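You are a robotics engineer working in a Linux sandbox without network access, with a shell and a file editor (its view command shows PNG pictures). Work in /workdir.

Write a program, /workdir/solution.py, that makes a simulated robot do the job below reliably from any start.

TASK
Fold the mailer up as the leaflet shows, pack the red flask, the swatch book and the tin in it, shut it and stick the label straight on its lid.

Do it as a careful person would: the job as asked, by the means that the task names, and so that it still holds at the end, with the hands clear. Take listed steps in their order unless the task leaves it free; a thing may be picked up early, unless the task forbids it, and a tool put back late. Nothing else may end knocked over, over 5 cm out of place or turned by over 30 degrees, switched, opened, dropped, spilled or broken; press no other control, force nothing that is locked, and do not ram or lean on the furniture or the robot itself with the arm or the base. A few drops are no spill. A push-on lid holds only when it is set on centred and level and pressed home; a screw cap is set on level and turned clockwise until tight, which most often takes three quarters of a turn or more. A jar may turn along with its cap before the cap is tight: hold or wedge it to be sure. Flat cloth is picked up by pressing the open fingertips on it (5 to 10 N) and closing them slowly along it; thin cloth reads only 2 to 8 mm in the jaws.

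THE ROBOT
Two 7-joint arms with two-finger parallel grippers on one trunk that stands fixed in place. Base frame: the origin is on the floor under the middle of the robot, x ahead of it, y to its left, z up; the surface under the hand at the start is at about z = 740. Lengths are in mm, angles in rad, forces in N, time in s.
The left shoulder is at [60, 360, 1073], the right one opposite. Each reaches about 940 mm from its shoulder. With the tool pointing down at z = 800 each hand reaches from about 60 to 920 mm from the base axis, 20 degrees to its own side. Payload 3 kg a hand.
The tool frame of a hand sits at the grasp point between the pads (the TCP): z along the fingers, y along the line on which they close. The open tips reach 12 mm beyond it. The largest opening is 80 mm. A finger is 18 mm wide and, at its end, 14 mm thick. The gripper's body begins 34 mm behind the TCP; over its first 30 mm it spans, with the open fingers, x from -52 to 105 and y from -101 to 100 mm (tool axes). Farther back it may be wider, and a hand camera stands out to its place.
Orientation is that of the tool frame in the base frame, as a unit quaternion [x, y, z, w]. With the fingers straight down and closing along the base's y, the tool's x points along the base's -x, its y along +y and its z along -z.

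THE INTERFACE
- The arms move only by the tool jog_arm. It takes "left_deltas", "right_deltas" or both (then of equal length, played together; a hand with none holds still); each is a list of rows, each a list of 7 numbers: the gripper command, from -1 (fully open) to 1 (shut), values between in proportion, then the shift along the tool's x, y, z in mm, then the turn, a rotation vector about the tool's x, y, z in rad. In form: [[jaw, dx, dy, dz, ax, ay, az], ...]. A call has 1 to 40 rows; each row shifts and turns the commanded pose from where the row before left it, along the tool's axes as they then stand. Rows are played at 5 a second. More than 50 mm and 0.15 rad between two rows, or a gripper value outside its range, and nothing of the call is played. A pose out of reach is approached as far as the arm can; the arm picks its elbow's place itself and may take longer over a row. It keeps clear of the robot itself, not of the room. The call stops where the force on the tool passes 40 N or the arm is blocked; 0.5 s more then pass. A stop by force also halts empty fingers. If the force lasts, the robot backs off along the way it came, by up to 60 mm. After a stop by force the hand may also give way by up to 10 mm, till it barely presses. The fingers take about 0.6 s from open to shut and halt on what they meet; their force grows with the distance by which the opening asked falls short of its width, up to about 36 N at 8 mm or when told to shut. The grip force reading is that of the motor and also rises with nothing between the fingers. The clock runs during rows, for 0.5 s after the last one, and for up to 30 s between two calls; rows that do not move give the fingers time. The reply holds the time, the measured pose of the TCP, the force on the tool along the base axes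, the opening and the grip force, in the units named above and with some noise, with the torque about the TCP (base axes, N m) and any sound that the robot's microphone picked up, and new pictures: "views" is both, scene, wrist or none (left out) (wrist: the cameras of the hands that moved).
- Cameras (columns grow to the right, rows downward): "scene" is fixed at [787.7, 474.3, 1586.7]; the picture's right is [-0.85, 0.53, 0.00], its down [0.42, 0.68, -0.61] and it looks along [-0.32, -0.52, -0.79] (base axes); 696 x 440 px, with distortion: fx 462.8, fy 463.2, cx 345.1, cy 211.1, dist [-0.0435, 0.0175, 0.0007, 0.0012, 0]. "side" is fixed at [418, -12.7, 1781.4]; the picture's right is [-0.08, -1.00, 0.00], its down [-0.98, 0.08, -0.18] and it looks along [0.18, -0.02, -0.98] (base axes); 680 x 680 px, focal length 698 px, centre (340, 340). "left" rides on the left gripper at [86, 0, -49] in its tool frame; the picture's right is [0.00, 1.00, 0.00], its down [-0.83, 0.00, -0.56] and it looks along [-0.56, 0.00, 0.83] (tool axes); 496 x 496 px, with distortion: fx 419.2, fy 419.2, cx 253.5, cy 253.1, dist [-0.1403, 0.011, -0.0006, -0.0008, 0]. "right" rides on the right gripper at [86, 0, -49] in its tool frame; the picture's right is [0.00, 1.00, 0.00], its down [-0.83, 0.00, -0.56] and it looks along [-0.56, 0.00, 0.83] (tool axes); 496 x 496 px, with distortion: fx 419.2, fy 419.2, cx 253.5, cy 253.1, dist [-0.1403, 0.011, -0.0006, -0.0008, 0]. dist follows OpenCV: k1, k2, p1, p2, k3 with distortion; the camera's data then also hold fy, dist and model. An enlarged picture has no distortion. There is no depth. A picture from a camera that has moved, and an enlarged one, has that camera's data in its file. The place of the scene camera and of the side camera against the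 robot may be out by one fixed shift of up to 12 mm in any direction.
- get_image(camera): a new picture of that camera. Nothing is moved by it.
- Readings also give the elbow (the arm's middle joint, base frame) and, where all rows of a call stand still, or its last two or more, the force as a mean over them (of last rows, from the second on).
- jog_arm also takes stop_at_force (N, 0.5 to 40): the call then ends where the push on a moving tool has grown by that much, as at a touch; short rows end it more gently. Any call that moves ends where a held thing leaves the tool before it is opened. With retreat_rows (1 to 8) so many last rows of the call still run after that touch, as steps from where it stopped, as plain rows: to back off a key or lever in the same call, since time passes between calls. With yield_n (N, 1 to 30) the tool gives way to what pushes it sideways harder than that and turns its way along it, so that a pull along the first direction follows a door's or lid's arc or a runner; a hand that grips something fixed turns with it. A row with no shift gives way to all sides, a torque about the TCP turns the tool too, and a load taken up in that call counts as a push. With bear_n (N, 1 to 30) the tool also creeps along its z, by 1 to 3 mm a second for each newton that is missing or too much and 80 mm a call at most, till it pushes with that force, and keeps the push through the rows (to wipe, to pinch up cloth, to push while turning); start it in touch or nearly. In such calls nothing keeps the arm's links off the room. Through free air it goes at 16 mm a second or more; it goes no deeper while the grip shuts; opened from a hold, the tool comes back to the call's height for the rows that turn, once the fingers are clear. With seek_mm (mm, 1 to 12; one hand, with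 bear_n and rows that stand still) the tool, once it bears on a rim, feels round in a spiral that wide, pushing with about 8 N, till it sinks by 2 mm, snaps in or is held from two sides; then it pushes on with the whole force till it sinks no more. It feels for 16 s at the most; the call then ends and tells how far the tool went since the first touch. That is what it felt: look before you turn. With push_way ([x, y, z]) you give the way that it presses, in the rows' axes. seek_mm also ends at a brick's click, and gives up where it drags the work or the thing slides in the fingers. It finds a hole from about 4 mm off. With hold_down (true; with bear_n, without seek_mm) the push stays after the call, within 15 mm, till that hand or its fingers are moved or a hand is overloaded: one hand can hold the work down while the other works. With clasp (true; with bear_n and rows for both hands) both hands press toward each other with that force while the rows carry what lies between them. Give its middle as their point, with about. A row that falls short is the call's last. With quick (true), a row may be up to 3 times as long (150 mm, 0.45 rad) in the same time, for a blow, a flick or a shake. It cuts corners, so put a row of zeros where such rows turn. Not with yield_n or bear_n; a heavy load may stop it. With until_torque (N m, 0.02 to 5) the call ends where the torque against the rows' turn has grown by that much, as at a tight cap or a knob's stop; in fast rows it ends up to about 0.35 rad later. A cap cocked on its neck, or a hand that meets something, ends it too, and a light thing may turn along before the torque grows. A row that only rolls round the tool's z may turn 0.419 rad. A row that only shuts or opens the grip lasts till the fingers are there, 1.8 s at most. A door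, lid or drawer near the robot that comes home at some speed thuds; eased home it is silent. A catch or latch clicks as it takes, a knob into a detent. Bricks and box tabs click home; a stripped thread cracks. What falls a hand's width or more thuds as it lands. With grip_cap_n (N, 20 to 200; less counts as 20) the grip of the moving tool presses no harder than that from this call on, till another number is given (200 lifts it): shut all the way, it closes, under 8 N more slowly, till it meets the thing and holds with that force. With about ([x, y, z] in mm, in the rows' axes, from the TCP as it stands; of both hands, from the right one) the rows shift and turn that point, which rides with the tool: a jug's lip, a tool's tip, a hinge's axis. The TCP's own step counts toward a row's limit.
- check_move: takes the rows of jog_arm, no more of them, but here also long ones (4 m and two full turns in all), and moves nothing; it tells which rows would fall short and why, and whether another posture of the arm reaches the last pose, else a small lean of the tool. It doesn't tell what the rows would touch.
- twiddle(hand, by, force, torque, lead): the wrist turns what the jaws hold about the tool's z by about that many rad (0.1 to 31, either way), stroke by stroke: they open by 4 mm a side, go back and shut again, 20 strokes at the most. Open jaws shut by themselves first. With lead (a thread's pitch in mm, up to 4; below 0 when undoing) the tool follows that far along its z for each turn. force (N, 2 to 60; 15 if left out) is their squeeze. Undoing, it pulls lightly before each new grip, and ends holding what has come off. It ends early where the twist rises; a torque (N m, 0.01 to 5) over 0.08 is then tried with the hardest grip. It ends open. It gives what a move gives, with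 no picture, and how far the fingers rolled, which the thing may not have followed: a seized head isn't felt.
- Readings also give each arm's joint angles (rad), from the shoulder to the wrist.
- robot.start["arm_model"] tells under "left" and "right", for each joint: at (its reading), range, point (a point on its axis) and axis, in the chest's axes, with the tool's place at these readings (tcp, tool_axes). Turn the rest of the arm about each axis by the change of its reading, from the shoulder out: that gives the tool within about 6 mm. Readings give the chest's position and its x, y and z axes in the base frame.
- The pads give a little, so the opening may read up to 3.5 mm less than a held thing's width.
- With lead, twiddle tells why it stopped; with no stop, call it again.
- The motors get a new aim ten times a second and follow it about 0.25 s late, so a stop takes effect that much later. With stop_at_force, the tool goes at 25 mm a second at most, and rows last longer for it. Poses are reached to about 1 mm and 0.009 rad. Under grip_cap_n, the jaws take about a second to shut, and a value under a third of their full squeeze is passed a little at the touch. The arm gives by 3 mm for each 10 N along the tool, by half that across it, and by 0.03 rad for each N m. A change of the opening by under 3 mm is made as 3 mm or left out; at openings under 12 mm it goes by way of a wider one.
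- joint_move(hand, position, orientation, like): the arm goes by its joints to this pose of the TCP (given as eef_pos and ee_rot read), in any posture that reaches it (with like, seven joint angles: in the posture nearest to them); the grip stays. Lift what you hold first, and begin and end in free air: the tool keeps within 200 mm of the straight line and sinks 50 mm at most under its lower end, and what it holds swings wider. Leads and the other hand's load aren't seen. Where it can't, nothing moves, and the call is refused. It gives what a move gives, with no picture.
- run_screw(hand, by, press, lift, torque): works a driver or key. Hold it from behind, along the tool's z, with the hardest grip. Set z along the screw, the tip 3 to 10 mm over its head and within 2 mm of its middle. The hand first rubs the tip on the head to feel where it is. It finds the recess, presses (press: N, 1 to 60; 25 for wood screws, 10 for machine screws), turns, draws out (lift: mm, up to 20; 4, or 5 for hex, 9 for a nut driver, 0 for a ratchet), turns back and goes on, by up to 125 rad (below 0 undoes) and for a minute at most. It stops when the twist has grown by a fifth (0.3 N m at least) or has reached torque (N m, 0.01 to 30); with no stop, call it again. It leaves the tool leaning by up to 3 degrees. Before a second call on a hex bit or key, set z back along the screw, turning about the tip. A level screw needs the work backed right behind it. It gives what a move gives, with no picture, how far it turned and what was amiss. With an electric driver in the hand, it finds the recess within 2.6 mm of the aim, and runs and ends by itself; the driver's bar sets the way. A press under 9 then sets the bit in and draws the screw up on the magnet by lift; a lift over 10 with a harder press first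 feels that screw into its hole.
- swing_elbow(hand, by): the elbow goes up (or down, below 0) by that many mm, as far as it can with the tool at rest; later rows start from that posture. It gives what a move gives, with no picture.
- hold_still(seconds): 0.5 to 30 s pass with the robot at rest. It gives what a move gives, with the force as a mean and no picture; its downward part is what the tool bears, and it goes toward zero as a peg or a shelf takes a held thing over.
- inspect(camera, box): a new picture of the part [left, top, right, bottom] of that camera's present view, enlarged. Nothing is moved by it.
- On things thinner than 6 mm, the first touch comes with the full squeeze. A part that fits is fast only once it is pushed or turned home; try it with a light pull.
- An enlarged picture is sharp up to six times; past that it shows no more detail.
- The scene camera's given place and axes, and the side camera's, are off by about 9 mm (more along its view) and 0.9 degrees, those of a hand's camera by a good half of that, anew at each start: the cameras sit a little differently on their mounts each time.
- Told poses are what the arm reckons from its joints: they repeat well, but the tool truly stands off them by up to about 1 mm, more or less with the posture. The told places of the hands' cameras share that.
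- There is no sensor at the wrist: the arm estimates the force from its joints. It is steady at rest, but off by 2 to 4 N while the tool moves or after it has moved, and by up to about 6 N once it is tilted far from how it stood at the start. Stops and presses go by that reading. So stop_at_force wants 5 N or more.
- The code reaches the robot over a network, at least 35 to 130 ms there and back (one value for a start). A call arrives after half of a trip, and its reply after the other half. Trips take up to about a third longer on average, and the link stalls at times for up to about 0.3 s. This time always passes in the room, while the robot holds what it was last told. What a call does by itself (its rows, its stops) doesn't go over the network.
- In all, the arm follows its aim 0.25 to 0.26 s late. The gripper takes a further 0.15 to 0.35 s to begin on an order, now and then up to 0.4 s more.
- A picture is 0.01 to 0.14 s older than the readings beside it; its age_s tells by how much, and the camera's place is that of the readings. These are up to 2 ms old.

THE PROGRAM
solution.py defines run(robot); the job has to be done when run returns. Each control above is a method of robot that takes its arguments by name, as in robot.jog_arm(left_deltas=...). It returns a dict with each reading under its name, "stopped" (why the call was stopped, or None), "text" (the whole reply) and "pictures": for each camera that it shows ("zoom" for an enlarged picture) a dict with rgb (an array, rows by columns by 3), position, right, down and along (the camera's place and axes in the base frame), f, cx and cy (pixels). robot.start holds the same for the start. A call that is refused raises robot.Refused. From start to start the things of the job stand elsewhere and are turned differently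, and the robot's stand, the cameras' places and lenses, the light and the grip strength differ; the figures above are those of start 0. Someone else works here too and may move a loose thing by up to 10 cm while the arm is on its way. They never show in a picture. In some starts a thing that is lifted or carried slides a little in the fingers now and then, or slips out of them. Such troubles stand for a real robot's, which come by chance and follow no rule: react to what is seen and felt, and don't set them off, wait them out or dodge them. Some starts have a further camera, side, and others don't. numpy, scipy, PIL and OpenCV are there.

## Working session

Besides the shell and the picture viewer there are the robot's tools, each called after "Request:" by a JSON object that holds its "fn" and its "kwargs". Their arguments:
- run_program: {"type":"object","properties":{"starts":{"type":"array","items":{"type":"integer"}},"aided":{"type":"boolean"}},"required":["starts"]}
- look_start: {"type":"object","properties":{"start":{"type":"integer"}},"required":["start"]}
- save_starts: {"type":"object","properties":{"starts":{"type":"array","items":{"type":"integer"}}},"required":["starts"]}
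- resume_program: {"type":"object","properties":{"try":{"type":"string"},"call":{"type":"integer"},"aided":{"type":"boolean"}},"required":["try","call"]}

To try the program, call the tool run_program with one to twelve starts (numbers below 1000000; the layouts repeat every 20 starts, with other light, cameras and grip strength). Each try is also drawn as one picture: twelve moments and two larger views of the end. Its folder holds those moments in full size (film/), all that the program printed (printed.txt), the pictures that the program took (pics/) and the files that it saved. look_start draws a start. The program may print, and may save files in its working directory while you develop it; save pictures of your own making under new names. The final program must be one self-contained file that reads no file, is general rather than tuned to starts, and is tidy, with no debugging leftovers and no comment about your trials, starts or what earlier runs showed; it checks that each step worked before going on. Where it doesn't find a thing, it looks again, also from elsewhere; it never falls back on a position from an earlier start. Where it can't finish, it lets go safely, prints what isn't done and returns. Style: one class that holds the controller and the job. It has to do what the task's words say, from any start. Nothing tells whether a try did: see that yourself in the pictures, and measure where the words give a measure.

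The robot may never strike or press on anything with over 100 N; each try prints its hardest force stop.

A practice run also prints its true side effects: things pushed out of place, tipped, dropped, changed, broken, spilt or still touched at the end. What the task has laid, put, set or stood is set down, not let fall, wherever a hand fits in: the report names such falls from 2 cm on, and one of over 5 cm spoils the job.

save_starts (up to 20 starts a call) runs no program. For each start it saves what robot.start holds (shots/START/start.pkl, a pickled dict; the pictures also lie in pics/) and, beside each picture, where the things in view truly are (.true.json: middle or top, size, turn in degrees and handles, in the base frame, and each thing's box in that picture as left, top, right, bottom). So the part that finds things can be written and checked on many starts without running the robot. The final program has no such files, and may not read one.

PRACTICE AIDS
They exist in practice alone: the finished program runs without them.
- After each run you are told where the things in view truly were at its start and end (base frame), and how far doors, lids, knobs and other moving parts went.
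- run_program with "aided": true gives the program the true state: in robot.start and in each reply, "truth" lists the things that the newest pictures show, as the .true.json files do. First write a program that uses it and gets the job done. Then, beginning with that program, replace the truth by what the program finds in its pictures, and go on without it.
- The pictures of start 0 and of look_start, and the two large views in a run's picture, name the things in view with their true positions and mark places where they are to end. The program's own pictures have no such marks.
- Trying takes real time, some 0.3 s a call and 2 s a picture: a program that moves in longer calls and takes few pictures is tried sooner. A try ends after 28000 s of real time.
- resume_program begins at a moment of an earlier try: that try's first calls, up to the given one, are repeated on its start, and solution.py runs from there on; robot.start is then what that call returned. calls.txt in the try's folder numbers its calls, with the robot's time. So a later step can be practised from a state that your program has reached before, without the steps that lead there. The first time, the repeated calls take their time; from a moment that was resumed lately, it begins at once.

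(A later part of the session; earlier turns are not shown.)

```bash
cd /workdir; cat src/80_fold.py src/85_close.py
```

```text
    # ------------------------------------------------------------------ front and back wall

    def front_postures(self):
        """The holding and the lifting hand, X, and the lifter's rotation, for the front wall."""
        frame, options = on_table(*self.place), []
        for lean, tilt, lifter, x, side in itertools.product((0, 12, -12), (2, 6), HANDS, (28, -28), (1, -1)):
            rotation = turn("x", -tilt) @ upright(toward(side), lean)
            hold = [frame @ floor_press(x, 46, z, 90, 30) for z in (70, 12)]
            lift = [frame @ self.front_finger(x, rotation, y, z)
                    for y, z in ((-118, 60), (-118, 0), (-60, 42), (-26, 27))]
            gap = self.rehearse((OTHER[lifter], hold), (lifter, lift))
            cost = (5 * max(0, 22 - gap) + abs(lean) + 3 * tilt
                    + sum(self.crowding(hand_discs(tool, 80)) for tool in (hold[1], lift[1])) / 10)
            if gap > 3:
                options.append((cost, lifter, x, rotation, hold, lift))
        for _, lifter, x, rotation, hold, lift in sorted(options, key=lambda option: option[0]):
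            if self.in_reach(OTHER[lifter], hold) and self.in_reach(lifter, lift):
                return OTHER[lifter], lifter, x, rotation
        raise RuntimeError("the front wall is out of reach")

    @staticmethod
    def front_finger(x, rotation, y, z):
        """The open hand with the lowest outer corner of its rear finger at x, y and z."""
        tip = touching((x, y, z), rotation, (0, 54 * np.sign(rotation[1, 1]), TIP))
        return raised(tip, 9 * abs(rotation[2, 0]))

    def feel_table(self, hand, touch):
        """How far above its told height the table is met by a fingertip at this pose."""
        self.work(hand, raised(touch, 6), mm=12)
        self.work(hand, raised(touch, -2), mm=2, wait=2)
        return np.clip(self.measured(hand)[2, 3] - TABLE - touch[2, 3], -1, 1.5)

    def fold_front(self):
        """One hand holds the floor down; the other lifts the front wall by its edge and overbends it."""
        def at(y, z):
            return self.front_finger(x, rotation, y, z + ground + 0.4)

        def arc(angle, radius):
            return at(-56.5 - radius * cos(angle), radius * sin(angle))

        scan = {"front": range(0, 100, 10)}
        self.look(*HANDS, scan=scan)
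        self.make_room(shifted(discs(FRONT_ZONE), self.place))
        self.park(*HANDS)
        (holder, lifter, x, rotation), ground = self.front_postures(), 0
        self.approach(holder, floor_press(x, 46, 70, 90, 30), 80)
        self.approach(lifter, at(-130, 70), 80)
        self.work(holder, floor_press(x, 46, 23, 90, 30), mm=15)
        self.work(holder, floor_press(x, 46, 10.3, 90, 30), mm=2, wait=1)
        if self.angles["front"] < 12:
            ground = self.feel_table(lifter, self.front_finger(x, rotation, -117, 0))
            self.work(lifter, [arc(0, 60), arc(0, 52.7)], mm=1.5, wait=1)
            self.work(lifter, [arc(a, 52.7 + a / 60) for a in np.arange(2.5, 53, 2.5)], wait=5)
            self.work(lifter, [arc(a, 53.5) for a in range(48, 24, -4)] + [arc(20, 57), arc(16, 62)], wait=1)
        self.work(lifter, [at(-117, 8), at(-108, 8)], mm=15)
        self.work(lifter, [arc(a, np.interp(a, (12, 45, 90), (51, 46, 41))) for a in range(15, 141, 5)], wait=2)
        self.dwell(8)
        self.work(lifter, [arc(a, 41) for a in range(130, 79, -10)] + [at(-100, 42), at(-110, 80)])
        self.park(lifter)
        self.work(holder, floor_press(x, 46, 40, 90, 30), mm=10)
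        self.angles["front"] = 80
        self.look(holder, lifter, scan=scan)
        if self.angles["front"] < 60:
            raise RuntimeError("the front wall isn't up")

    def take_hold(self, hand, side):
        """Grips the front wall near its end on that side."""
        top = -56.5 - 28 * cos(self.angles["front"])
        self.approach(hand, wall_grip(side, top, 130, 88), 50)
        self.work(hand, wall_grip(side, top, 36), mm=15)
        self.work(hand, [(wall_grip(side, -57.7, 36), 20)], mm=3)
        if not 1.5 < self.grip(hand, 0) < 5:
            raise RuntimeError("the front wall isn't in the fingers")
        self.angles["front"] = 88

    def let_go(self, hand):
        self.grip(hand, 40)
        self.move(hand, raised(self.aim[hand], 50), mm=15)

    def bring(self, goal, zone, holds):
        """Carries the mailer to a goal with room in a zone, in the first of the holds (hand, side) that can."""
        way = self.way_to(goal)
        self.make_room(np.vstack([*shifted(self.card_discs(3), way), shifted(zone, goal)[0]]))
        self.park(*HANDS)
        for hand, side in holds:
            path = [on_table(*place) @ wall_grip(side, -57.7, 39) for place in [self.place, *way]]
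            if self.rehearse((hand, path)) > 20 and self.in_reach(hand, path[::2]):
                break
        else:
            raise RuntimeError("the mailer can't be carried there")
        self.take_hold(hand, side)
        if np.abs(way[-1] - self.place).max() > 5:
            self.move(hand, path, mm=15, rad=0.08, loaded=True)
            self.place = np.r_[goal[:2], wrap(goal[2])]
            self.work(hand, wall_grip(side, -57.7, 36), mm=2, wait=1)
        return hand

    def fold_back(self):
        """Lifts the lid by its edge, raises the back wall under it in two goes and overbends it."""
        def tuck_edge(back, lid, tuck, squeeze):
            (y, z), normal = on_chain(LID_CHAIN, (back, lid, tuck), 212.5)
            return pose((0, y + 1.5 * normal[0] + 14 - squeeze, z + TIP - 1.1 + ground), along)

        def corner(y, z, lean=20):
            return touching((0, y, z), upright(90, -lean), (-7, 0, TIP))

        def swing(radius, angle):
            return corner(56.5 + radius * cos(angle) - 18 * sin(20), 1.5 + radius * sin(angle) - 18 * cos(20))

        def bend(angle):
            point, normal = on_chain(LID_CHAIN, (angle,), 45)
            return corner(*(point + 1.5 * normal), np.interp(angle, (90, 160), (28, 24)))

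        def hold(y, z):
            return floor_press(0, y, z, -90, 24)

        scan = {"back": range(0, 100, 10), "lid": range(-20, 50, 10), "front": range(50, 100, 10)}
        if self.troubled:
            self.look(*HANDS, scan=scan)
        lifter, goal = self.place_for_back()
        holder, along = OTHER[lifter], upright(toward(SIDE[lifter]))
        self.let_go(self.bring(goal, discs(BACK_ZONE), sorted(
            itertools.product(HANDS, (-1, 1)), key=lambda h: h[1] * SIDE[h[0]] * sin(self.place[2] / 2 + goal[2] / 2))))
        self.look(self.last_hand, OTHER[self.last_hand], scan=scan)
        self.park(holder)
        self.approach(lifter, pose((0, 290, 70), along), 0)
        self.approach(holder, hold(-25, 100), 80)
        self.work(holder, [hold(-15, 50), hold(-15, 30), hold(-36, 23)], mm=12)
        self.work(holder, hold(-36, 9.5), mm=2, wait=1)
        if self.angles["back"] + self.angles["lid"] < 10:
            ground = self.feel_table(lifter, pose((0, 289, TIP), along))
            self.work(lifter, [tuck_edge(0, 0, 0, -5), tuck_edge(0, 0, 0, 2)], mm=1.5, wait=1)
            keys = ramp([(0, 0, 0, 2), (4, 4, 1.4, 2), (7, 8, 3, 2.5), (7, 38, 5, 2), (3, 16, 2, 2)], (6, 3, 8, 4))
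            self.work(lifter, [tuck_edge(*key) for key in keys[:17]], wait=2)
            self.work(lifter, [tuck_edge(*key) for key in keys[17:]] + [pose((0, 295, 55), along)])
        if self.angles["back"] < 25:
            angles = (6, 8, 10, 13, 16, 20, 25, *range(30, 103, 6))
            self.work(lifter, [pose((0, 300, 45), upright(90, -20)), swing(222, 6), swing(214, 6)]
                      + [swing(np.interp(a, (6, 25, 60, 90, 105), (210, 209, 206, 200, 198)), a) for a in angles], wait=2)
            self.work(lifter, [swing(198, a) for a in range(96, 40, -8)] + [corner(240, 110)])
        self.work(lifter, corner(240, 30, 28))
        self.work(lifter, [corner(y, z, 28) for y, z in ((190, 12), (136, 10), (115, 27), (88, 41), (68, 46))], mm=15)
        self.work(lifter, [bend(a) for a in np.linspace(85, 155, 18)], wait=2)
        self.dwell(12)
        self.work(lifter, [bend(a) for a in range(140, 79, -10)] + [corner(150, 46, 28), corner(220, 60, 28)], wait=2)
        self.work(holder, hold(-36, 30), mm=10)
        self.work(holder, [hold(-15, 32), hold(-20, 70), hold(-60, 120)])
        self.angles.update(back=84, lid=-12, front=70)
        self.park(holder)
        self.look(lifter, holder, scan=scan)
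        if self.angles["back"] < 72:
            raise RuntimeError("the back wall isn't up")

    # ------------------------------------------------------------------ ears and sides

    def hold_for(self, hand, zone):
        """Has the other hand hold the mailer where this one has room in a zone."""
        self.bring(self.place_for(zone), zone, [(OTHER[hand], -SIDE[hand])])

    def fold_ear(self, hand, end):
        side, name = SIDE[hand], "back" if end > 0 else "front"
        radius = 66 if end > 0 else 42

        def push(angle, **options):
            return ear_push(side, end, self.angles[name], angle, **options)[0]

        start = push(0, gap=6, radius=radius)
        if self.aim[hand][2, 3] > TABLE + 120:
            self.travel(hand, on_table(*self.place) @ raised(start, 50), 80)
        self.work(hand, [raised(start, 50), start], mm=30)
        self.work(hand, [push(0, gap=6)] + [push(a) for a in np.linspace(0, 140, 21)], mm=10, wait=2)
        self.dwell(8)
        self.work(hand, [push(a) for a in np.linspace(140, 65, 7)] + [push(65, gap=12), raised(push(65, gap=12), 50)])
        self.angles[f"{hand} {name} ear"] = 82

    def fold_ears(self, hand, zone=EAR_ZONE):
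        """Folds in both ears on a hand's side; the other hand is left holding the mailer."""
        ears = {f"{hand} front ear": -1, f"{hand} back ear": 1}
        scan = {ear: range(0, 91, 15) for ear in ears}
        if self.troubled:
            self.look(*HANDS, scan=scan)
        self.hold_for(hand, discs(zone, SIDE[hand]))
        for _ in range(3):
            self.look(hand, scan=scan)
            open_ears = [end for ear, end in ears.items() if self.angles[ear] < 55]
            if not open_ears:
                return
            for end in open_ears:
                self.fold_ear(hand, end)
        raise RuntimeError(f"the {hand} ears aren't in")

    def roll_over(self, hand):
        """Tips the box onto the side flap of this hand, which breaks that flap's first crease."""
        holder, side = OTHER[hand], SIDE[hand]
        hinge = on_table(*self.place) @ pose((side * 93, 0, 1.5))
        held = np.linalg.inv(hinge) @ self.aim[holder]

        def tipped(angle):
            return raised(hinge @ pose(rotation=turn("y", side * angle)) @ held, min(2.5, angle / 2))

        self.park(hand)
        self.move(holder, [tipped(a) for a in np.linspace(0, 62, 16)[1:]], wait=15, loaded=True)
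        self.move(holder, [tipped(a) for a in (*np.linspace(62, 4, 15), 2, 1, 0)], wait=2, loaded=True)
        self.angles[hand + " wall"] = 27

    def roll_in(self, hand):
        """Raises the outer wall, and rolls the lining over the ears and down inside."""
        side = SIDE[hand]
        self.travel(hand, on_table(*self.place) @ inner_finger(side, (235, 0, 130), 0)[0], 0)
        self.work(hand, flap_edge(side, 22, -14, 15), mm=25)
        keys = ramp([(22, -14, 15), (24, 2, 18), (40, 3, 22), (70, 3, 22)], (4, 5, 7))
        self.work(hand, [flap_edge(side, *key) for key in keys], wait=1)
        keys = ramp([(70, 3, 3, 35, 0), (90, 8, 6, 35, 20), (90, 25, 8, 35, 56), (90, 58, 8, 38, 56)], (5, 6, 6))
        self.work(hand, [flap_face(side, *key) for key in keys[:11]], mm=8, wait=2)
        self.work(hand, [flap_face(side, *key) for key in keys[11:]], mm=8, wait=2)
        for key in ((102, 46, 56, 22), (98, 36, 48, 20), (96, 34, 42, 8), (96.5, 31, 34, -4), (97, 27, 28, -8),
                    (96.5, 24, 22, -5), (95.5, 22, 16, -1), (94.5, 21, 11, 3), (94, 21, 8, 4)):
            self.work(hand, flap_pinch(side, *key), mm=3, rad=0.06, wait=1)

    def latch(self, hand):
        """Squeezes the rolled side and presses it down with the palm until its tabs click."""
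        def astride(z):
            return pose((SIDE[hand] * 89.2, 0, z), upright(-90))

        self.clicked = False
        self.work(hand, astride(30), 7.5, wait=5)
        for z in (22, 18, 15, 12, 11):
            if not self.clicked:
                self.work(hand, astride(z), mm=1.6, wait=2)
        self.work(hand, astride(27), mm=4)
        self.grip(hand, 30)
        self.work(hand, astride(110), mm=25)
        if not self.clicked:
            raise RuntimeError(f"the {hand} side didn't latch")
        self.angles.update({hand + " wall": 90, hand + " top": 82, hand + " lining": 97, "back": 88})

    def fold_side(self, hand):
        self.fold_ears(hand, SIDE_ZONE)
        if self.angles[hand + " wall"] < 15:
            self.roll_over(hand)
            self.look(hand, scan={hand + " wall": range(0, 50, 10)})
        self.roll_in(hand)
        self.latch(hand)

    # ------------------------------------------------------------------ wings, tuck and lid

    def hold_tuck(self, hand):
        self.approach(hand, tuck_grip(SIDE[hand], above=55), 70)
        self.work(hand, tuck_grip(SIDE[hand]), mm=20)
        if not 1.5 < self.grip(hand, 0) < 5:
            raise RuntimeError("the tuck isn't in the fingers")

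    def bend_wing(self, hand):
        """Sweeps a wing round and pinches it against the lid."""
        side = SIDE[hand]
        self.travel(hand, on_table(*self.place) @ wing_push(side, 0, gap=15, radius=110, tilt=45, height=110)[0], 40)
        self.work(hand, [wing_push(side, 0, gap=15, radius=70), wing_push(side, 0, gap=15)])
        self.work(hand, [wing_push(side, a) for a in np.linspace(0, 130, 21)], mm=10, wait=1)
        self.work(hand, [wing_push(side, *key) for key in np.linspace((130, 40), (161, 14.4), 8)], wait=3)
        self.dwell(8)

    def release_wing(self, hand):
        side = SIDE[hand]
        self.work(hand, [wing_push(side, 161, 28)] + [wing_push(side, a) for a in np.linspace(140, 80, 7)]
                  + [wing_push(side, 80, gap=50), wing_push(side, 0, gap=15, radius=140, tilt=45, height=150)])
        self.angles[hand + " wing"] = 92

    def fold_right_wing(self):
        scan = {"right wing": range(0, 121, 15)}
        self.look(*HANDS, scan=scan)
        if self.angles["right wing"] < 75:
            self.park("right")
            self.hold_tuck("left")
            self.bend_wing("right")
            self.release_wing("right")
            self.grip("left", 50)
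            self.work("left", tuck_grip(-1, above=55))
            self.look("left", "right", scan=scan)
        if self.angles["right wing"] < 75:
            raise RuntimeError("the right wing isn't folded")

    def fold_left_wing_and_tuck(self):
        """The left hand folds its wing and, pinching it, holds the lid for the right to fold the tuck."""
        scan = {"left wing": range(0, 121, 15), "tuck": range(0, 100, 10)}
        if self.troubled:
            self.look(*HANDS, scan=scan)
        self.park("left")
        self.hold_tuck("right")
        self.bend_wing("left")
        self.work("right", [tuck_grip(1, a) for a in np.linspace(0, 72, 16)], wait=10)
        self.work("right", [tuck_grip(1, a) for a in np.linspace(72, 34, 6)], wait=1)
        self.grip("right", 60)
        self.work("right", [tuck_grip(1, 34, 50), raised(tuck_push(34, 12)[0], 45), tuck_push(34, 12)])
        self.work("right", [tuck_push(a) for a in np.linspace(34, 122, 16)], mm=10, wait=2)
        self.dwell(8)
        self.work("right", [tuck_push(a) for a in np.linspace(122, 60, 7)] + [raised(tuck_push(60, 10)[0], 50)])
        self.angles["tuck"] = 70
        self.release_wing("left")
        self.look("left", "right", scan=scan)
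        if self.angles["left wing"] < 75 or self.angles["tuck"] < 55:
            raise RuntimeError("the left wing or the tuck isn't folded")

    def shut(self):
        """The left hand holds the box down; the right steers the tuck in and presses the lid home."""
        def rest(x, z):
            return level(-1, (-x, 0, z), 82)

        scan = {"lid": range(-20, 101, 10)}
        self.look(*HANDS, scan=scan)
        self.park("right")
        self.approach("left", rest(130, 90), 60)
        self.work("left", rest(91, 68))
        self.work("left", rest(91, 52), mm=1.5, wait=2)
        lid = self.angles["lid"]
        self.travel("right", on_table(*self.place) @ raised(lid_push(lid, 99, 80, 12)[0], 70), 80)
        self.work("right", lid_push(lid, 99, 80, 12))
        self.work("right", [lid_push(a, np.interp(a, (0, 48), (99, 95)), 80) for a in np.linspace(lid, 48, 16)]
                  + [lid_push(48, 95, 56)], mm=12, wait=3)
        keys = [(50, 66), (56, 88), (60, 104), (63, 108), (71, 105)]
        for pair, count in zip(zip(keys, keys[1:]), (5, 5, 3, 5)):
            self.work("right", [lid_straddle(*key, 56) for key in ramp(pair, [count])], mm=5, wait=1)
        keys = ramp([(71, 52), (78, 62), (86, 62), (91.5, 62)], (5, 4, 5))
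        self.work("right", [lid_push(*key, 56) for key in keys], mm=5, wait=2)
        self.dwell(5)
        self.move("right", raised(self.aim["right"], 60), mm=20)
        self.work("left", [rest(91, 70), rest(150, 100)], mm=15)
        self.angles.update(lid=90, tuck=90)
        self.look("left", "right", scan=scan)
        if self.angles["lid"] < 84:
            raise RuntimeError("the lid isn't shut")

    # ------------------------------------------------------------------ the label

    def label_frame(self):
        return on_table(*self.things["label"]) @ pose((0, -38, 75))

    def peel_label(self):
        """Takes the label by the end that overhangs the feeder; returns the side and slant of the grip."""
        self.park("left")
        for view in self.outlooks("right", (*self.things["label"][:2], TABLE + 75), 10, 280, (0, 50, -50)):
            likeness, place = self.spot("label", view, self.things["label"], (110, 110))
            if likeness > LIKE - 0.05:
                self.things["label"] = place
                break
        else:
            self.locate(["label"])
            raise RuntimeError("the label isn't where it was")
        frame, options = self.label_frame(), []
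        for side, slant in ((1, 50), (1, 35), (1, 65), (-1, 50), (-1, 65)):
            path = [frame @ label_grip(side, slant, y, z, 40, 30)[0] for y, z in ((-30, 90), (-25, -3), (4, 13))]
            fixed = self.overlaps(hand_discs(path[1], 30))["fixed"]
            if self.rehearse(("right", path)) > 20 and self.in_reach("right", path):
                options.append((max(fixed + 10, 0) + 0.1 * len(options), side, slant))
        if not options:
            raise RuntimeError("the label is out of reach")
        _, side, slant = min(options)

        def at(y, z, opening):
            return label_grip(side, slant, y, z, 40, opening)

        self.travel("right", frame @ at(-30, 90, 30)[0], 30)
        self.move("right", at(-25, -3, 30), frame=frame, mm=25)
        self.move("right", at(0, -3, 30), frame=frame, mm=8, wait=1)
        self.move("right", [at(0.5, 4, 30), at(2, 9, 30), at(4, 13, 30)], frame=frame, mm=2, wait=1)
        self.move("right", [at(4, 13, w) for w in np.linspace(30, 0, 11)], frame=frame, wait=5)
        self.move("right", [at(9, 28, 0), at(20, 45, 0), at(25, 90, 0)], frame=frame, mm=3, wait=1)
        return side, slant

    def stick_label(self):
        """Lays the label on the lid, where the left hand holds it as the right lets go, and presses it."""
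        def at(y, z, pitch, opening=0):
            tool, opening = label_grip(side, slant, y, z - 2, pitch, opening)
            return pose((22, -42, 58.3)) @ tool, opening

        def finger(x, y, z):
            return level(-1, (x, y, z), 60)

        side, slant = self.peel_label()
        self.travel("right", on_table(*self.place) @ at(21, 110, 40)[0])
        self.work("right", at(21, 62, 40), mm=20)
        keys = ((21, 52, 40), (16, 45, 42), (12, 38, 46), (10.5, 31, 52), (11, 25, 58), (12.5, 22, 60))
        self.work("right", [at(*key) for key in keys], mm=2, wait=3)
        self.travel("left", on_table(*self.place) @ finger(-80, 14, 130), 0)
        self.work("left", [finger(-10, 14, 75), finger(14, 14, 63)], mm=20)
        self.work("left", finger(14, 14, 55), mm=1.5, wait=3)
        self.work("right", [at(12.5, 22, 60, w) for w in np.linspace(0, 16, 5)], wait=3)
        self.work("right", [at(0, 20, 60, 16), at(-12, 20, 60, 16)], mm=2, wait=3)
        self.work("right", [at(-40, 40, 60, 16), at(-80, 120, 40, 16)], mm=12)
        self.park("right")
        for y in (-22, 0, 24):
            self.move("left", raised(self.aim["left"], 14), mm=3)
            self.work("left", finger(22, y, 66), mm=8)
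            self.work("left", finger(22, y, 55), mm=1.5, wait=3)
        self.move("left", raised(self.aim["left"], 25), mm=3)
        self.park("left")
```

```bash
cd /workdir; cat runs/086_start5/log.txt; cat runs/086_start5/trace.txt | cut -c1-200; ls runs/086_start5
```

```text
== 0 finding the things (call 0, t=0)
== 1 the front wall (call 15, t=36)
[19] t=52 look q=0.93  |  err [-0.4  0.3 -0.1]
  front ('right', 'left', 28) [-1.  0. -0.] [ 0. -0. -1.]
  ground 1.12
  ~[37] left hand out of reach, approached as far as the arm can: row 4 (row 4: the arm would meet the other arm; short by 36.0 mm and 0.0 rad)
[37] t=111 TROUBLE a pose was out of reach l:[  29 -164  233] F[0 0 2] o80 r:[27 47 18] F[ 3 -4 22] o80 |  err [-1.4  1.4 -0.1]
  ~[40] left hand out of reach, approached as far as the arm can: row 1 (row 1: the arm would meet the other arm; short by 10.0 mm and 0.0 rad)
  ~[42] left hand out of reach, approached as far as the arm can: row 1 (row 1: the arm would meet the other arm; short by 10.0 mm and 0.0 rad)
  ~[44] left hand out of reach, approached as far as the arm can: row 1 (row 1: the arm would meet the other arm; short by 10.0 mm and 0.0 rad)
== 1 the front wall (call 47, t=129)
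[51] t=135 look q=0.92  |  err [-0.7 -0.5 -0.3]
  front ('right', 'left', 28) [-1.  0. -0.] [ 0. -0. -1.]
  ground 1.12
  ~[69] left hand out of reach, approached as far as the arm can: row 4 (row 4: the arm would meet the other arm; short by 42.0 mm and 0.0 rad)
[69] t=194 TROUBLE a pose was out of reach l:[  28 -164  227] F[ 0 -1  1] o80 r:[27 47 18] F[ 4 -5 22] o80 |  err [-0.7  0.5 -0.3]
  ~[72] left hand out of reach, approached as far as the arm can: row 1 (row 1: the arm would meet the other arm; short by 10.0 mm and 0.0 rad)
  ~[74] left hand out of reach, approached as far as the arm can: row 1 (row 1: the arm would meet the other arm; short by 10.0 mm and 0.0 rad)
  ~[76] left hand out of reach, approached as far as the arm can: row 1 (row 1: the arm would meet the other arm; short by 10.0 mm and 0.0 rad)
[82] t=220 END |  err [-0.6  1.5 -0.3]
{'red flask': ([476.0, 262.0, 749.0], -54.0, 0), 'swatch book': ([535.0, 368.0, 748.0], 62.0, 0), 'tin': ([277.0, 300.0, 749.0], -40.0, 0), 'label': ([510.0, -332.0, 815.0], -77.0, 0)}
[1] t=3 overview:902 |  err [343. -25. -86.]
[2] t=6 overview:902 |  err [343. -25. -86.]
[3] t=6 overview:903 |  err [343. -25. -86.]
[4] t=6 overview:903 |  err [343. -25. -86.]
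[5] t=9 park:624 |  err [-5.1 -0.5 -2. ]
[6] t=14 outlooks:813 |  err [-5.1 -0.5 -2. ]
[7] t=14 outlooks:814 |  err [-5.1 -0.5 -2. ]
[8] t=18 outlooks:813 |  err [-5.1 -0.5 -2. ]
[9] t=18 outlooks:814 |  err [-5.1 -0.5 -2. ]
[10] t=23 park:624 |  err [-5.1 -0.5 -2. ]
[11] t=27 outlooks:813 |  err [-5.1 -0.5 -2. ]
[12] t=27 outlooks:814 |  err [-5.1 -0.5 -2. ]
[13] t=32 outlooks:813 |  err [-5.1 -0.5 -2. ]
[14] t=32 outlooks:814 |  err [-5.1 -0.5 -2. ]
[15] t=36 park:624 |  err [-5.1 -0.5 -2. ]
[16] t=48 outlooks:813 |  err [-0.5  0.4 -0.1]
[17] t=48 outlooks:814 |  err [-0.5  0.4 -0.1]
[18] t=52 outlooks:813 |  err [-0.5  0.4 -0.1]
[19] t=52 outlooks:814 |  err [-0.5  0.4 -0.1]
[20] t=55 park:624 |  err [-0.4  0.3 -0.1]
[21] t=58 park:624 |  err [-0.4  0.3 -0.1]
[22] t=69 approach:837 r:[27 46 70] F[ 0 -1  1] o80 |  err [-0.4  0.3 -0.1]
[23] t=69 approach:838 r:[27 46 70] F[ 0 -1  1] o80 |  err [-0.4  0.3 -0.1]
[24] t=74 approach:837 l:[  29 -184   85] F[1 1 0] o80 r:[28 46 70] F[ 1 -1  0] o80 |  err [-0.4  0.3 -0.1]
[25] t=74 approach:838 l:[  29 -184   85] F[1 1 0] o80 r:[28 46 70] F[ 1 -1  0] o80 |  err [-0.4  0.3 -0.1]
[26] t=75 fold_front:1197 l:[  29 -184   85] F[1 1 0] o80 r:[27 46 24] F[ 1 -1  2] o80 |  err [-0.4  0.3 -0.1]
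[27] t=78 fold_front:1198 l:[  29 -184   85] F[1 1 0] o80 r:[27 46 18] F[ 5 -7 23] o80 |  err [-0.4  0.3 -0.1]
[28] t=79 feel_table:1178 l:[  29 -171   20] F[2 1 0] o80 r:[27 46 18] F[ 4 -7 24] o80 |  err [-0.4  0.3 -0.1]
[29] t=81 feel_table:1179 l:[  29 -171   15] F[0 0 2] o80 r:[27 46 18] F[ 4 -6 23] o80 |  err [-0.4  0.3 -0.1]
[30] t=84 fold_front:1201 l:[  29 -163   19] F[-1 -2  0] o80 r:[27 46 18] F[ 4 -6 23] o80 |  err [-0.4  0.3 -0.1]
[31] t=90 fold_front:1202 l:[  29 -143   61] F[0 2 0] o80 r:[27 47 18] F[ 4 -5 23] o80 |  err [-0.4  0.3 -0.1]
[32] t=92 fold_front:1203 l:[  29 -170   36] F[0 0 0] o80 r:[27 47 18] F[ 3 -5 23] o80 |  err [-0.4  0.3 -0.1]
[33] t=93 fold_front:1204 l:[  30 -162   27] F[ 0 -1  1] o80 r:[27 47 18] F[ 3 -5 23] o80 |  err [-0.4  0.3 -0.1]
[34] t=99 fold_front:1205 l:[ 29 -79  45] F[0 1 1] o80 r:[27 47 18] F[ 3 -5 22] o80 |  err [-1.4  0.4 -0.1]
[35] t=108 fold_front:1206 l:[ 29 -79  45] F[0 1 1] o80 r:[27 47 18] F[ 3 -4 22] o80 |  err [-1.4  1.4 -0.1]
[36] t=110 fold_front:1207 l:[  29 -164   99] F[0 1 1] o80 r:[27 47 18] F[ 4 -4 21] o80 |  err [-1.4  1.4 -0.1]
[37] t=111 park:624 l:[  29 -164  233] F[0 0 2] o80 r:[27 47 18] F[ 3 -4 22] o80 |  err [-1.4  1.4 -0.1]
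[38] t=111  l:[  29 -164  233] F[0 0 2] o80 r:[27 47 18] F[ 3 -4 22] o80 |  err [-1.4  1.4 -0.1]
[39] t=113 withdraw:653 l:[  29 -164  233] F[0 0 2] o80 r:[27 47 18] F[ 3 -4 22] o80 |  err [-1.4  1.4 -0.1]
[40] t=114 withdraw:654 l:[  29 -164  233] F[0 0 2] o80 r:[27 47 18] F[ 3 -4 22] o80 |  err [-1.4  1.4 -0.1]
[41] t=116 withdraw:653 l:[  29 -164  233] F[0 0 2] o80 r:[27 47 18] F[ 3 -4 22] o80 |  err [-1.4  1.4 -0.1]
[42] t=116 withdraw:654 l:[  29 -164  233] F[0 0 2] o80 r:[27 47 18] F[ 3 -4 22] o80 |  err [-1.4  1.4 -0.1]
[43] t=118 withdraw:653 l:[  29 -164  233] F[0 0 2] o80 r:[27 47 18] F[ 2 -4 22] o80 |  err [-1.4  1.4 -0.1]
[44] t=119 withdraw:654 l:[  29 -164  233] F[0 0 2] o80 r:[26 47 18] F[ 2 -3 21] o80 |  err [-1.4  1.4 -0.1]
[45] t=120 withdraw:653 l:[  29 -164  233] F[0 0 2] o80 r:[26 47 18] F[ 2 -3 21] o80 |  err [-1.4  1.4 -0.1]
[46] t=122 withdraw:654 l:[  29 -163  233] F[0 0 2] o80 r:[28 62 36] F[ 0 -2  0] o80 |  err [-1.4  1.4 -0.1]
[47] t=129 park:624 l:[  29 -164  233] F[1 1 0] o80 |  err [-1.4  1.4 -0.1]
[48] t=131 outlooks:813 |  err [-1.4  1.4 -0.1]
[49] t=131 outlooks:814 |  err [-1.4  1.4 -0.1]
[50] t=135 outlooks:813 |  err [-1.4  1.4 -0.1]
[51] t=135 outlooks:814 |  err [-1.4  1.4 -0.1]
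[52] t=138 park:624 |  err [-0.7 -0.5 -0.3]
[53] t=141 park:624 |  err [-0.7 -0.5 -0.3]
[54] t=151 approach:837 r:[28 46 70] F[1 0 1] o80 |  err [-0.7 -0.5 -0.3]
[55] t=151 approach:838 r:[28 46 70] F[1 0 1] o80 |  err [-0.7 -0.5 -0.3]
[56] t=156 approach:837 l:[  28 -183   84] F[0 0 0] o80 r:[28 46 71] F[1 0 0] o80 |  err [-0.7 -0.5 -0.3]
[57] t=156 approach:838 l:[  28 -183   84] F[0 0 0] o80 r:[28 46 71] F[1 0 0] o80 |  err [-0.7 -0.5 -0.3]
[58] t=158 fold_front:1197 l:[  28 -183   83] F[0 0 0] o80 r:[28 46 24] F[ 1 -1  1] o80 |  err [-0.7 -0.5 -0.3]
[59] t=160 fold_front:1198 l:[  28 -184   83] F[0 0 0] o80 r:[28 46 18] F[ 4 -8 23] o80 |  err [-0.7  0.5 -0.3]
[60] t=162 feel_table:1178 l:[  28 -170   19] F[ 0 -1  2] o80 r:[28 46 18] F[ 4 -8 23] o80 |  err [-0.7  0.5 -0.3]
[61] t=164 feel_table:1179 l:[  28 -170   15] F[1 1 1] o80 r:[28 46 18] F[ 4 -7 23] o80 |  err [-0.7  0.5 -0.3]
[62] t=166 fold_front:1201 l:[  28 -162   19] F[0 0 0] o80 r:[28 46 18] F[ 4 -7 23] o80 |  err [-0.7  0.5 -0.3]
[63] t=172 fold_front:1202 l:[  28 -143   62] F[ 1 -1  0] o80 r:[28 47 18] F[ 3 -6 22] o80 |  err [-0.7  0.5 -0.3]
[64] t=174 fold_front:1203 l:[  28 -170   36] F[0 1 0] o80 r:[28 47 18] F[ 3 -6 22] o80 |  err [-0.7  0.5 -0.3]
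[65] t=175 fold_front:1204 l:[  28 -162   27] F[ 0 -1  0] o80 r:[28 47 18] F[ 3 -6 23] o80 |  err [-0.7  0.5 -0.3]
[66] t=181 fold_front:1205 l:[ 28 -79  45] F[-2  0  1] o80 r:[27 47 18] F[ 3 -5 22] o80 |  err [-0.7  0.5 -0.3]
[67] t=190 fold_front:1206 l:[ 28 -79  45] F[-2  0  1] o80 r:[27 47 18] F[ 3 -5 22] o80 |  err [-0.7  0.5 -0.3]
[68] t=193 fold_front:1207 l:[  28 -163   99] F[1 0 1] o80 r:[27 47 18] F[ 3 -5 22] o80 |  err [-0.7  0.5 -0.3]
[69] t=194 park:624 l:[  28 -164  227] F[ 0 -1  1] o80 r:[27 47 18] F[ 4 -5 22] o80 |  err [-0.7  0.5 -0.3]
[70] t=194  l:[  28 -164  227] F[ 0 -1  1] o80 r:[27 47 18] F[ 4 -5 22] o80 |  err [-0.7  0.5 -0.3]
[71] t=196 withdraw:653 l:[  28 -164  227] F[ 0 -1  1] o80 r:[27 47 18] F[ 3 -5 22] o80 |  err [-0.7  0.5 -0.3]
[72] t=197 withdraw:654 l:[  28 -164  227] F[ 0 -1  1] o80 r:[27 47 18] F[ 3 -5 22] o80 |  err [-0.7  0.5 -0.3]
[73] t=199 withdraw:653 l:[  28 -164  227] F[ 0 -1  1] o80 r:[27 47 18] F[ 3 -5 22] o80 |  err [-0.7  0.5 -0.3]
[74] t=199 withdraw:654 l:[  28 -164  227] F[ 0 -1  1] o80 r:[27 47 18] F[ 3 -5 22] o80 |  err [-0.7  0.5 -0.3]
[75] t=201 withdraw:653 l:[  28 -164  227] F[ 0 -1  1] o80 r:[27 47 18] F[ 3 -5 22] o80 |  err [-1.7  0.6 -0.3]
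[76] t=202 withdraw:654 l:[  28 -164  227] F[ 0 -1  1] o80 r:[27 47 18] F[ 3 -5 22] o80 |  err [-1.7  0.6 -0.3]
[77] t=203 withdraw:653 l:[  28 -164  227] F[ 0 -1  1] o80 r:[27 47 18] F[ 3 -5 22] o80 |  err [-1.6  1.6 -0.3]
[78] t=205 withdraw:654 l:[  29 -163  226] F[1 1 1] o80 r:[29 61 37] F[ 1 -2  0] o80 |  err [-0.6  1.5 -0.3]
[79] t=212 park:624 l:[  29 -163  226] F[1 1 2] o80 |  err [-0.6  1.5 -0.3]
[80] t=214 withdraw:653 l:[  29 -164  227] F[1 1 2] o80 |  err [-0.6  1.5 -0.3]
[81] t=216 withdraw:654 |  err [-0.6  1.5 -0.3]
[82] t=220 park:624 |  err [-0.6  1.5 -0.3]
calls.txt
film
film.png
log.txt
pics
printed.txt
solution.py
state0.pkl
state1.pkl
trace.txt
v019_look.jpg
v037_trouble.jpg
v051_look.jpg
v069_trouble.jpg
```

```bash
cd /workdir; grep -n "def " dev/job.py | head -60; sed -n '/def .*front/,/^def [a-z_]*back/p' dev/job.py | head -70
```

```text
4:def chain(ang,s,L=(55,109.5,48),p=(56.5,1.5)):
11:def interp(K,n):
15:    def front(b):
30:    def back(b,peak=155,dwell=12):
32:        def edge(ang,pre,sag):
34:        def corner(y,h,lean=20):
36:        def polar(r,a,u=18): return corner(56.5+r*C(a)-u*S(20),1.5+r*S(a)-u*C(20))
37:        def P3(a): return corner(56.5+45*C(a)+1.5*S(a),1.5+45*S(a)-1.5*C(a),np.interp(a,[90,160],[28,24]))
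55:    def tuckpose(b,bw,l,tf=0,s=24,x=0):
57:    def relid(b,peak=25):
66:    def grip_front(b,sg,lean=12):
72:    def sync(b,h): b.cmd[h]=b.pose(h)
73:    def letgo(b,h,sg):
76:    def fin(b,sg,c,w=80,fwd=0,out=0):
80:    def earpose(b,sg,t,a,gap=0,r=None,z=29,wall=90):
87:    def ear(b,sg,t,wall,peak=140,dwell=8):
94:    def grip(b,sg,lean=18,x=55,z=36,tilt=2.5):
99:    def roll(b,sg,deg=62):
104:    def side(b,sg,y=0):
107:        def edge(al,pre,t):
110:        def face(al,t1,t2,r,w,t,k=7):
113:        def G(x,z,w,t):
123:    def latch(b,sg,y=0):
131:    def flat(b,sg,c,tilt=82,at=(-9.3,0,2)):
135:    def square(b,sg):
140:    def LF(b,a=77): return b.B((0,57.3,56.5),rot([1,0,0],a-90))
141:    def tuckgrip(b,sg,th=0,up=0,x=5,lean=8):
143:    def hold_tuck(b,sg):
146:    def wingpose(b,sg,th,w=40,gap=0,r=36,t=75,s=68):
150:    def wing(b,sg,peak=157):
157:    def wingoff(b,sg,peak=157):
161:    def untuck(b,sg,th=0):
164:    def bend_tuck(b,sg,peak=72):
168:    def pick(b,name,over,off):
176:    def pack(b):
191:    def crease_tuck(b,peak=122):
192:        def F(th,r=37,gap=0,l=-13,w=60):
198:    def shut(b):
200:        def P(y,z,w): return b.B((0,y-w/2,z+12),cam(1,0)),w
201:        def lid(l,s): 
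203:        def push(l,s,w,gap=0): y,z=lid(l,s); return P(y+gap,z,w)
204:        def both(l,th,w=57):
219:    def lab(b,F,y,z,phi,psi,w):
223:def job(f):
224:    def run(robot):
    def front(b):
        B=b.B; RL=cam(1,0); RR=cam(0,1,-30); x=28; yh=46
        L=lambda y,z:B((x,y-54,z),RL)
        P=lambda a,r:L(-56.5-r*C(a),12.7+r*S(a))
        b.go(right=B((x,yh,70),RR),left=L(-118,70),jl=80,jr=80)
        b.go(right=B((x,yh,23),RR),left=L(-118,18),mm=15)
        b.go(right=B((x,yh,10.3),RR),left=P(0,59),mm=2,wait=2); b.rep('hold')
        b.go(left=P(0,53.5),mm=1.5,wait=1)
        b.go(left=[P(a,53.5) for a in np.arange(2.5,53,2.5)],wait=5); b.rep('50',['left'])
        b.go(left=[P(a,53.5) for a in range(48,24,-4)]+[P(20,57),P(16,62)],wait=1); b.rep('off',['left'])
        b.go(left=[L(-114,12.7+8),L(-108,12.7+8)]+[P(a,np.interp(a,[12,45,90],[51,46,41])) for a in range(15,91,5)],wait=2); b.rep('90',['left'])
        b.go(left=[P(a,41) for a in range(95,141,5)],wait=2); b.rep('140')
        b.call('hold_still',seconds=8)
        b.go(left=[P(a,41) for a in range(130,79,-10)]+[L(-100,54),L(-110,90)],wait=2); b.rep('off',['left'])
        b.go(right=B((x,yh,40),RR),mm=10)
    def back(b,peak=155,dwell=12):
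        B=b.B; F=b.F; R1=cam(1,0); RH=cam(0,-1,-24); yh=-36
        def edge(ang,pre,sag):
            p,a=chain(ang,212.5); return B((0,p[0]+1.5*S(a)+14-pre,p[1]-0.8-sag+12),R1)
        def corner(y,h,lean=20):
            R=cam(0,1,-lean); return B(A(0,y,h)-R@A(-7,0,12),R)
        def polar(r,a,u=18): return corner(56.5+r*C(a)-u*S(20),1.5+r*S(a)-u*C(20))
        def P3(a): return corner(56.5+45*C(a)+1.5*S(a),1.5+45*S(a)-1.5*C(a),np.interp(a,[90,160],[28,24]))
        b.go(right=[B((28,100,90),cam(0,1)),B((0,290,70),R1)],left=B((0,-110,110),cam(1,-1)),jr=0)
        b.go(left=[B((0,-25,100),RH),B((0,-15,50),RH),B((0,-15,30),RH)])
        b.go(left=B((0,yh,23),RH),right=B((0,290,18),R1),mm=10)
        b.go(left=B((0,yh,9.5),RH),right=[B((0,288,12.7),R1)],mm=2,wait=2); b.rep('hold')
        b.go(right=edge((0,0,0),1.2,0),mm=1.5,wait=1)
        P1=[edge(k[:3],k[3],k[4]) for k in interp([(0,0,0,1.2,0),(4,4,1.4,1.5,0),(7,8,3,2,0),(7,38,5,1.5,0),(3,16,2,1.5,0)],[6,3,8,4])]
        b.go(right=P1[:17],wait=2); b.rep(f'P1',['right'])
        b.go(right=P1[17:]+[B((0,295,55),R1)],wait=2); b.rep(f'P1 off',['right'])
        P15=[polar(222,6),polar(214,6)]+[polar(np.interp(a,[6,25,60,90,105],[210,209,206,200,198]),a) for a in (8,10,13,16,20,25,30,36,42,48,54,60,66,72,78,84,90,96,102)]
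        b.go(right=[B((0,300,45),cam(0,1,-20))]+P15,wait=2); b.rep(f'P15',['right'])
        b.go(right=[polar(198,a) for a in range(96,40,-8)]+[corner(240,110),corner(240,30,28)]); b.rep(f'P15 off',['right'])
        b.go(right=[corner(y,h,28) for y,h in((190,12),(136,10),(115,27),(88,41),(68,46))],mm=15); b.rep('P2',['right'])
        b.go(right=[P3(a) for a in np.linspace(85,peak,18)],wait=2); b.rep('P3')
        b.call('hold_still',seconds=dwell); b.pic('scene','a2'); b.rep('dwell')
        b.go(right=[P3(x) for x in range(140,79,-10)]+[corner(150,46,28),corner(220,60,28)],wait=3); b.rep('off')
        b.go(left=B((0,yh,30),RH),mm=10)
        b.go(left=[B((0,-15,32),RH),B((0,-20,70),RH),B((0,-60,120),RH)],right=corner(260,200,0)); b.rep('clear')
    def tuckpose(b,bw,l,tf=0,s=24,x=0):
        p,a=chain((bw,l,tf),164.5+s); return b.B((x,p[0],p[1]),rot([1,0,0],a-90)@cam(1,0))
    def relid(b,peak=25):
        P=b.tuckpose
        b.go(right=[T((0,0,60))@P(83,-5,0,80),P(83,-12,0,70)],jr=60); b.go(right=P(83,-12),mm=20); b.go(jr=0,wait=5); b.rep('grip')
        b.go(right=[P(*k) for k in interp([(83,-12,0),(103,0,8)],[6])],wait=2); b.rep('taut')
        b.go(right=[P(*k) for k in interp([(103,0,8),(84,peak,4)],[6])],wait=2); b.rep('bent')
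        b.call('hold_still',seconds=5); b.rep('dwell')
        b.go(right=[P(*k) for k in interp([(84,peak,4),(86,8,0)],[4])],wait=1)
        b.go(jr=60,wait=4); b.rep('open')
        b.go(right=P(88,3,0,100)); b.rep('up')
    def grip_front(b,sg,lean=12):
        "sg=+1: the left hand holds at -X so that the right hand can work at +X"
        h='left' if sg>0 else 'right'; R=cam(-sg,0,-lean)
        b.one(h,[b.B((-sg*85,-59,120),R)],jaw=40)
        b.one(h,[b.B((-sg*60,-59,33),R)],mm=15)
        b.one(h,b.B((-sg*60,-56.5,33),R),jaw=0,wait=5); b.rep('grip')
    def sync(b,h): b.cmd[h]=b.pose(h)
    def letgo(b,h,sg):
        b.one(h,jaw=40,wait=3); b.one(h,T((0,0,15))@b.cmd[h],wait=1); b.sync(h)
        b.one(h,T((0,0,70))@b.cmd[h])
    def fin(b,sg,c,w=80,fwd=0,out=0):
        "pose of the working hand (camera to the front) with the middle of its inner fingertip at c"
        R=rot([0,1,0],sg*out)@cam(0,-1,-fwd)
        return b.B(A(sg*c[0],c[1],c[2])-R@A(0,sg*(w/2+7),12),R)
    def earpose(b,sg,t,a,gap=0,r=None,z=29,wall=90):
        r=r or np.interp(a,[0,40,70],[42,42,37])
        fwd=30*(t>0); out=np.interp(a,[10,70],[12,0])*(t>0)
        u=A(C(a),-t*S(a),0); n=A(S(a),t*C(a),0)
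        ext=9*abs(C(a))+12*S(a)+fwd/3*max(0,C(a))
```

View /workdir/runs/086_start5/v037_trouble.jpg

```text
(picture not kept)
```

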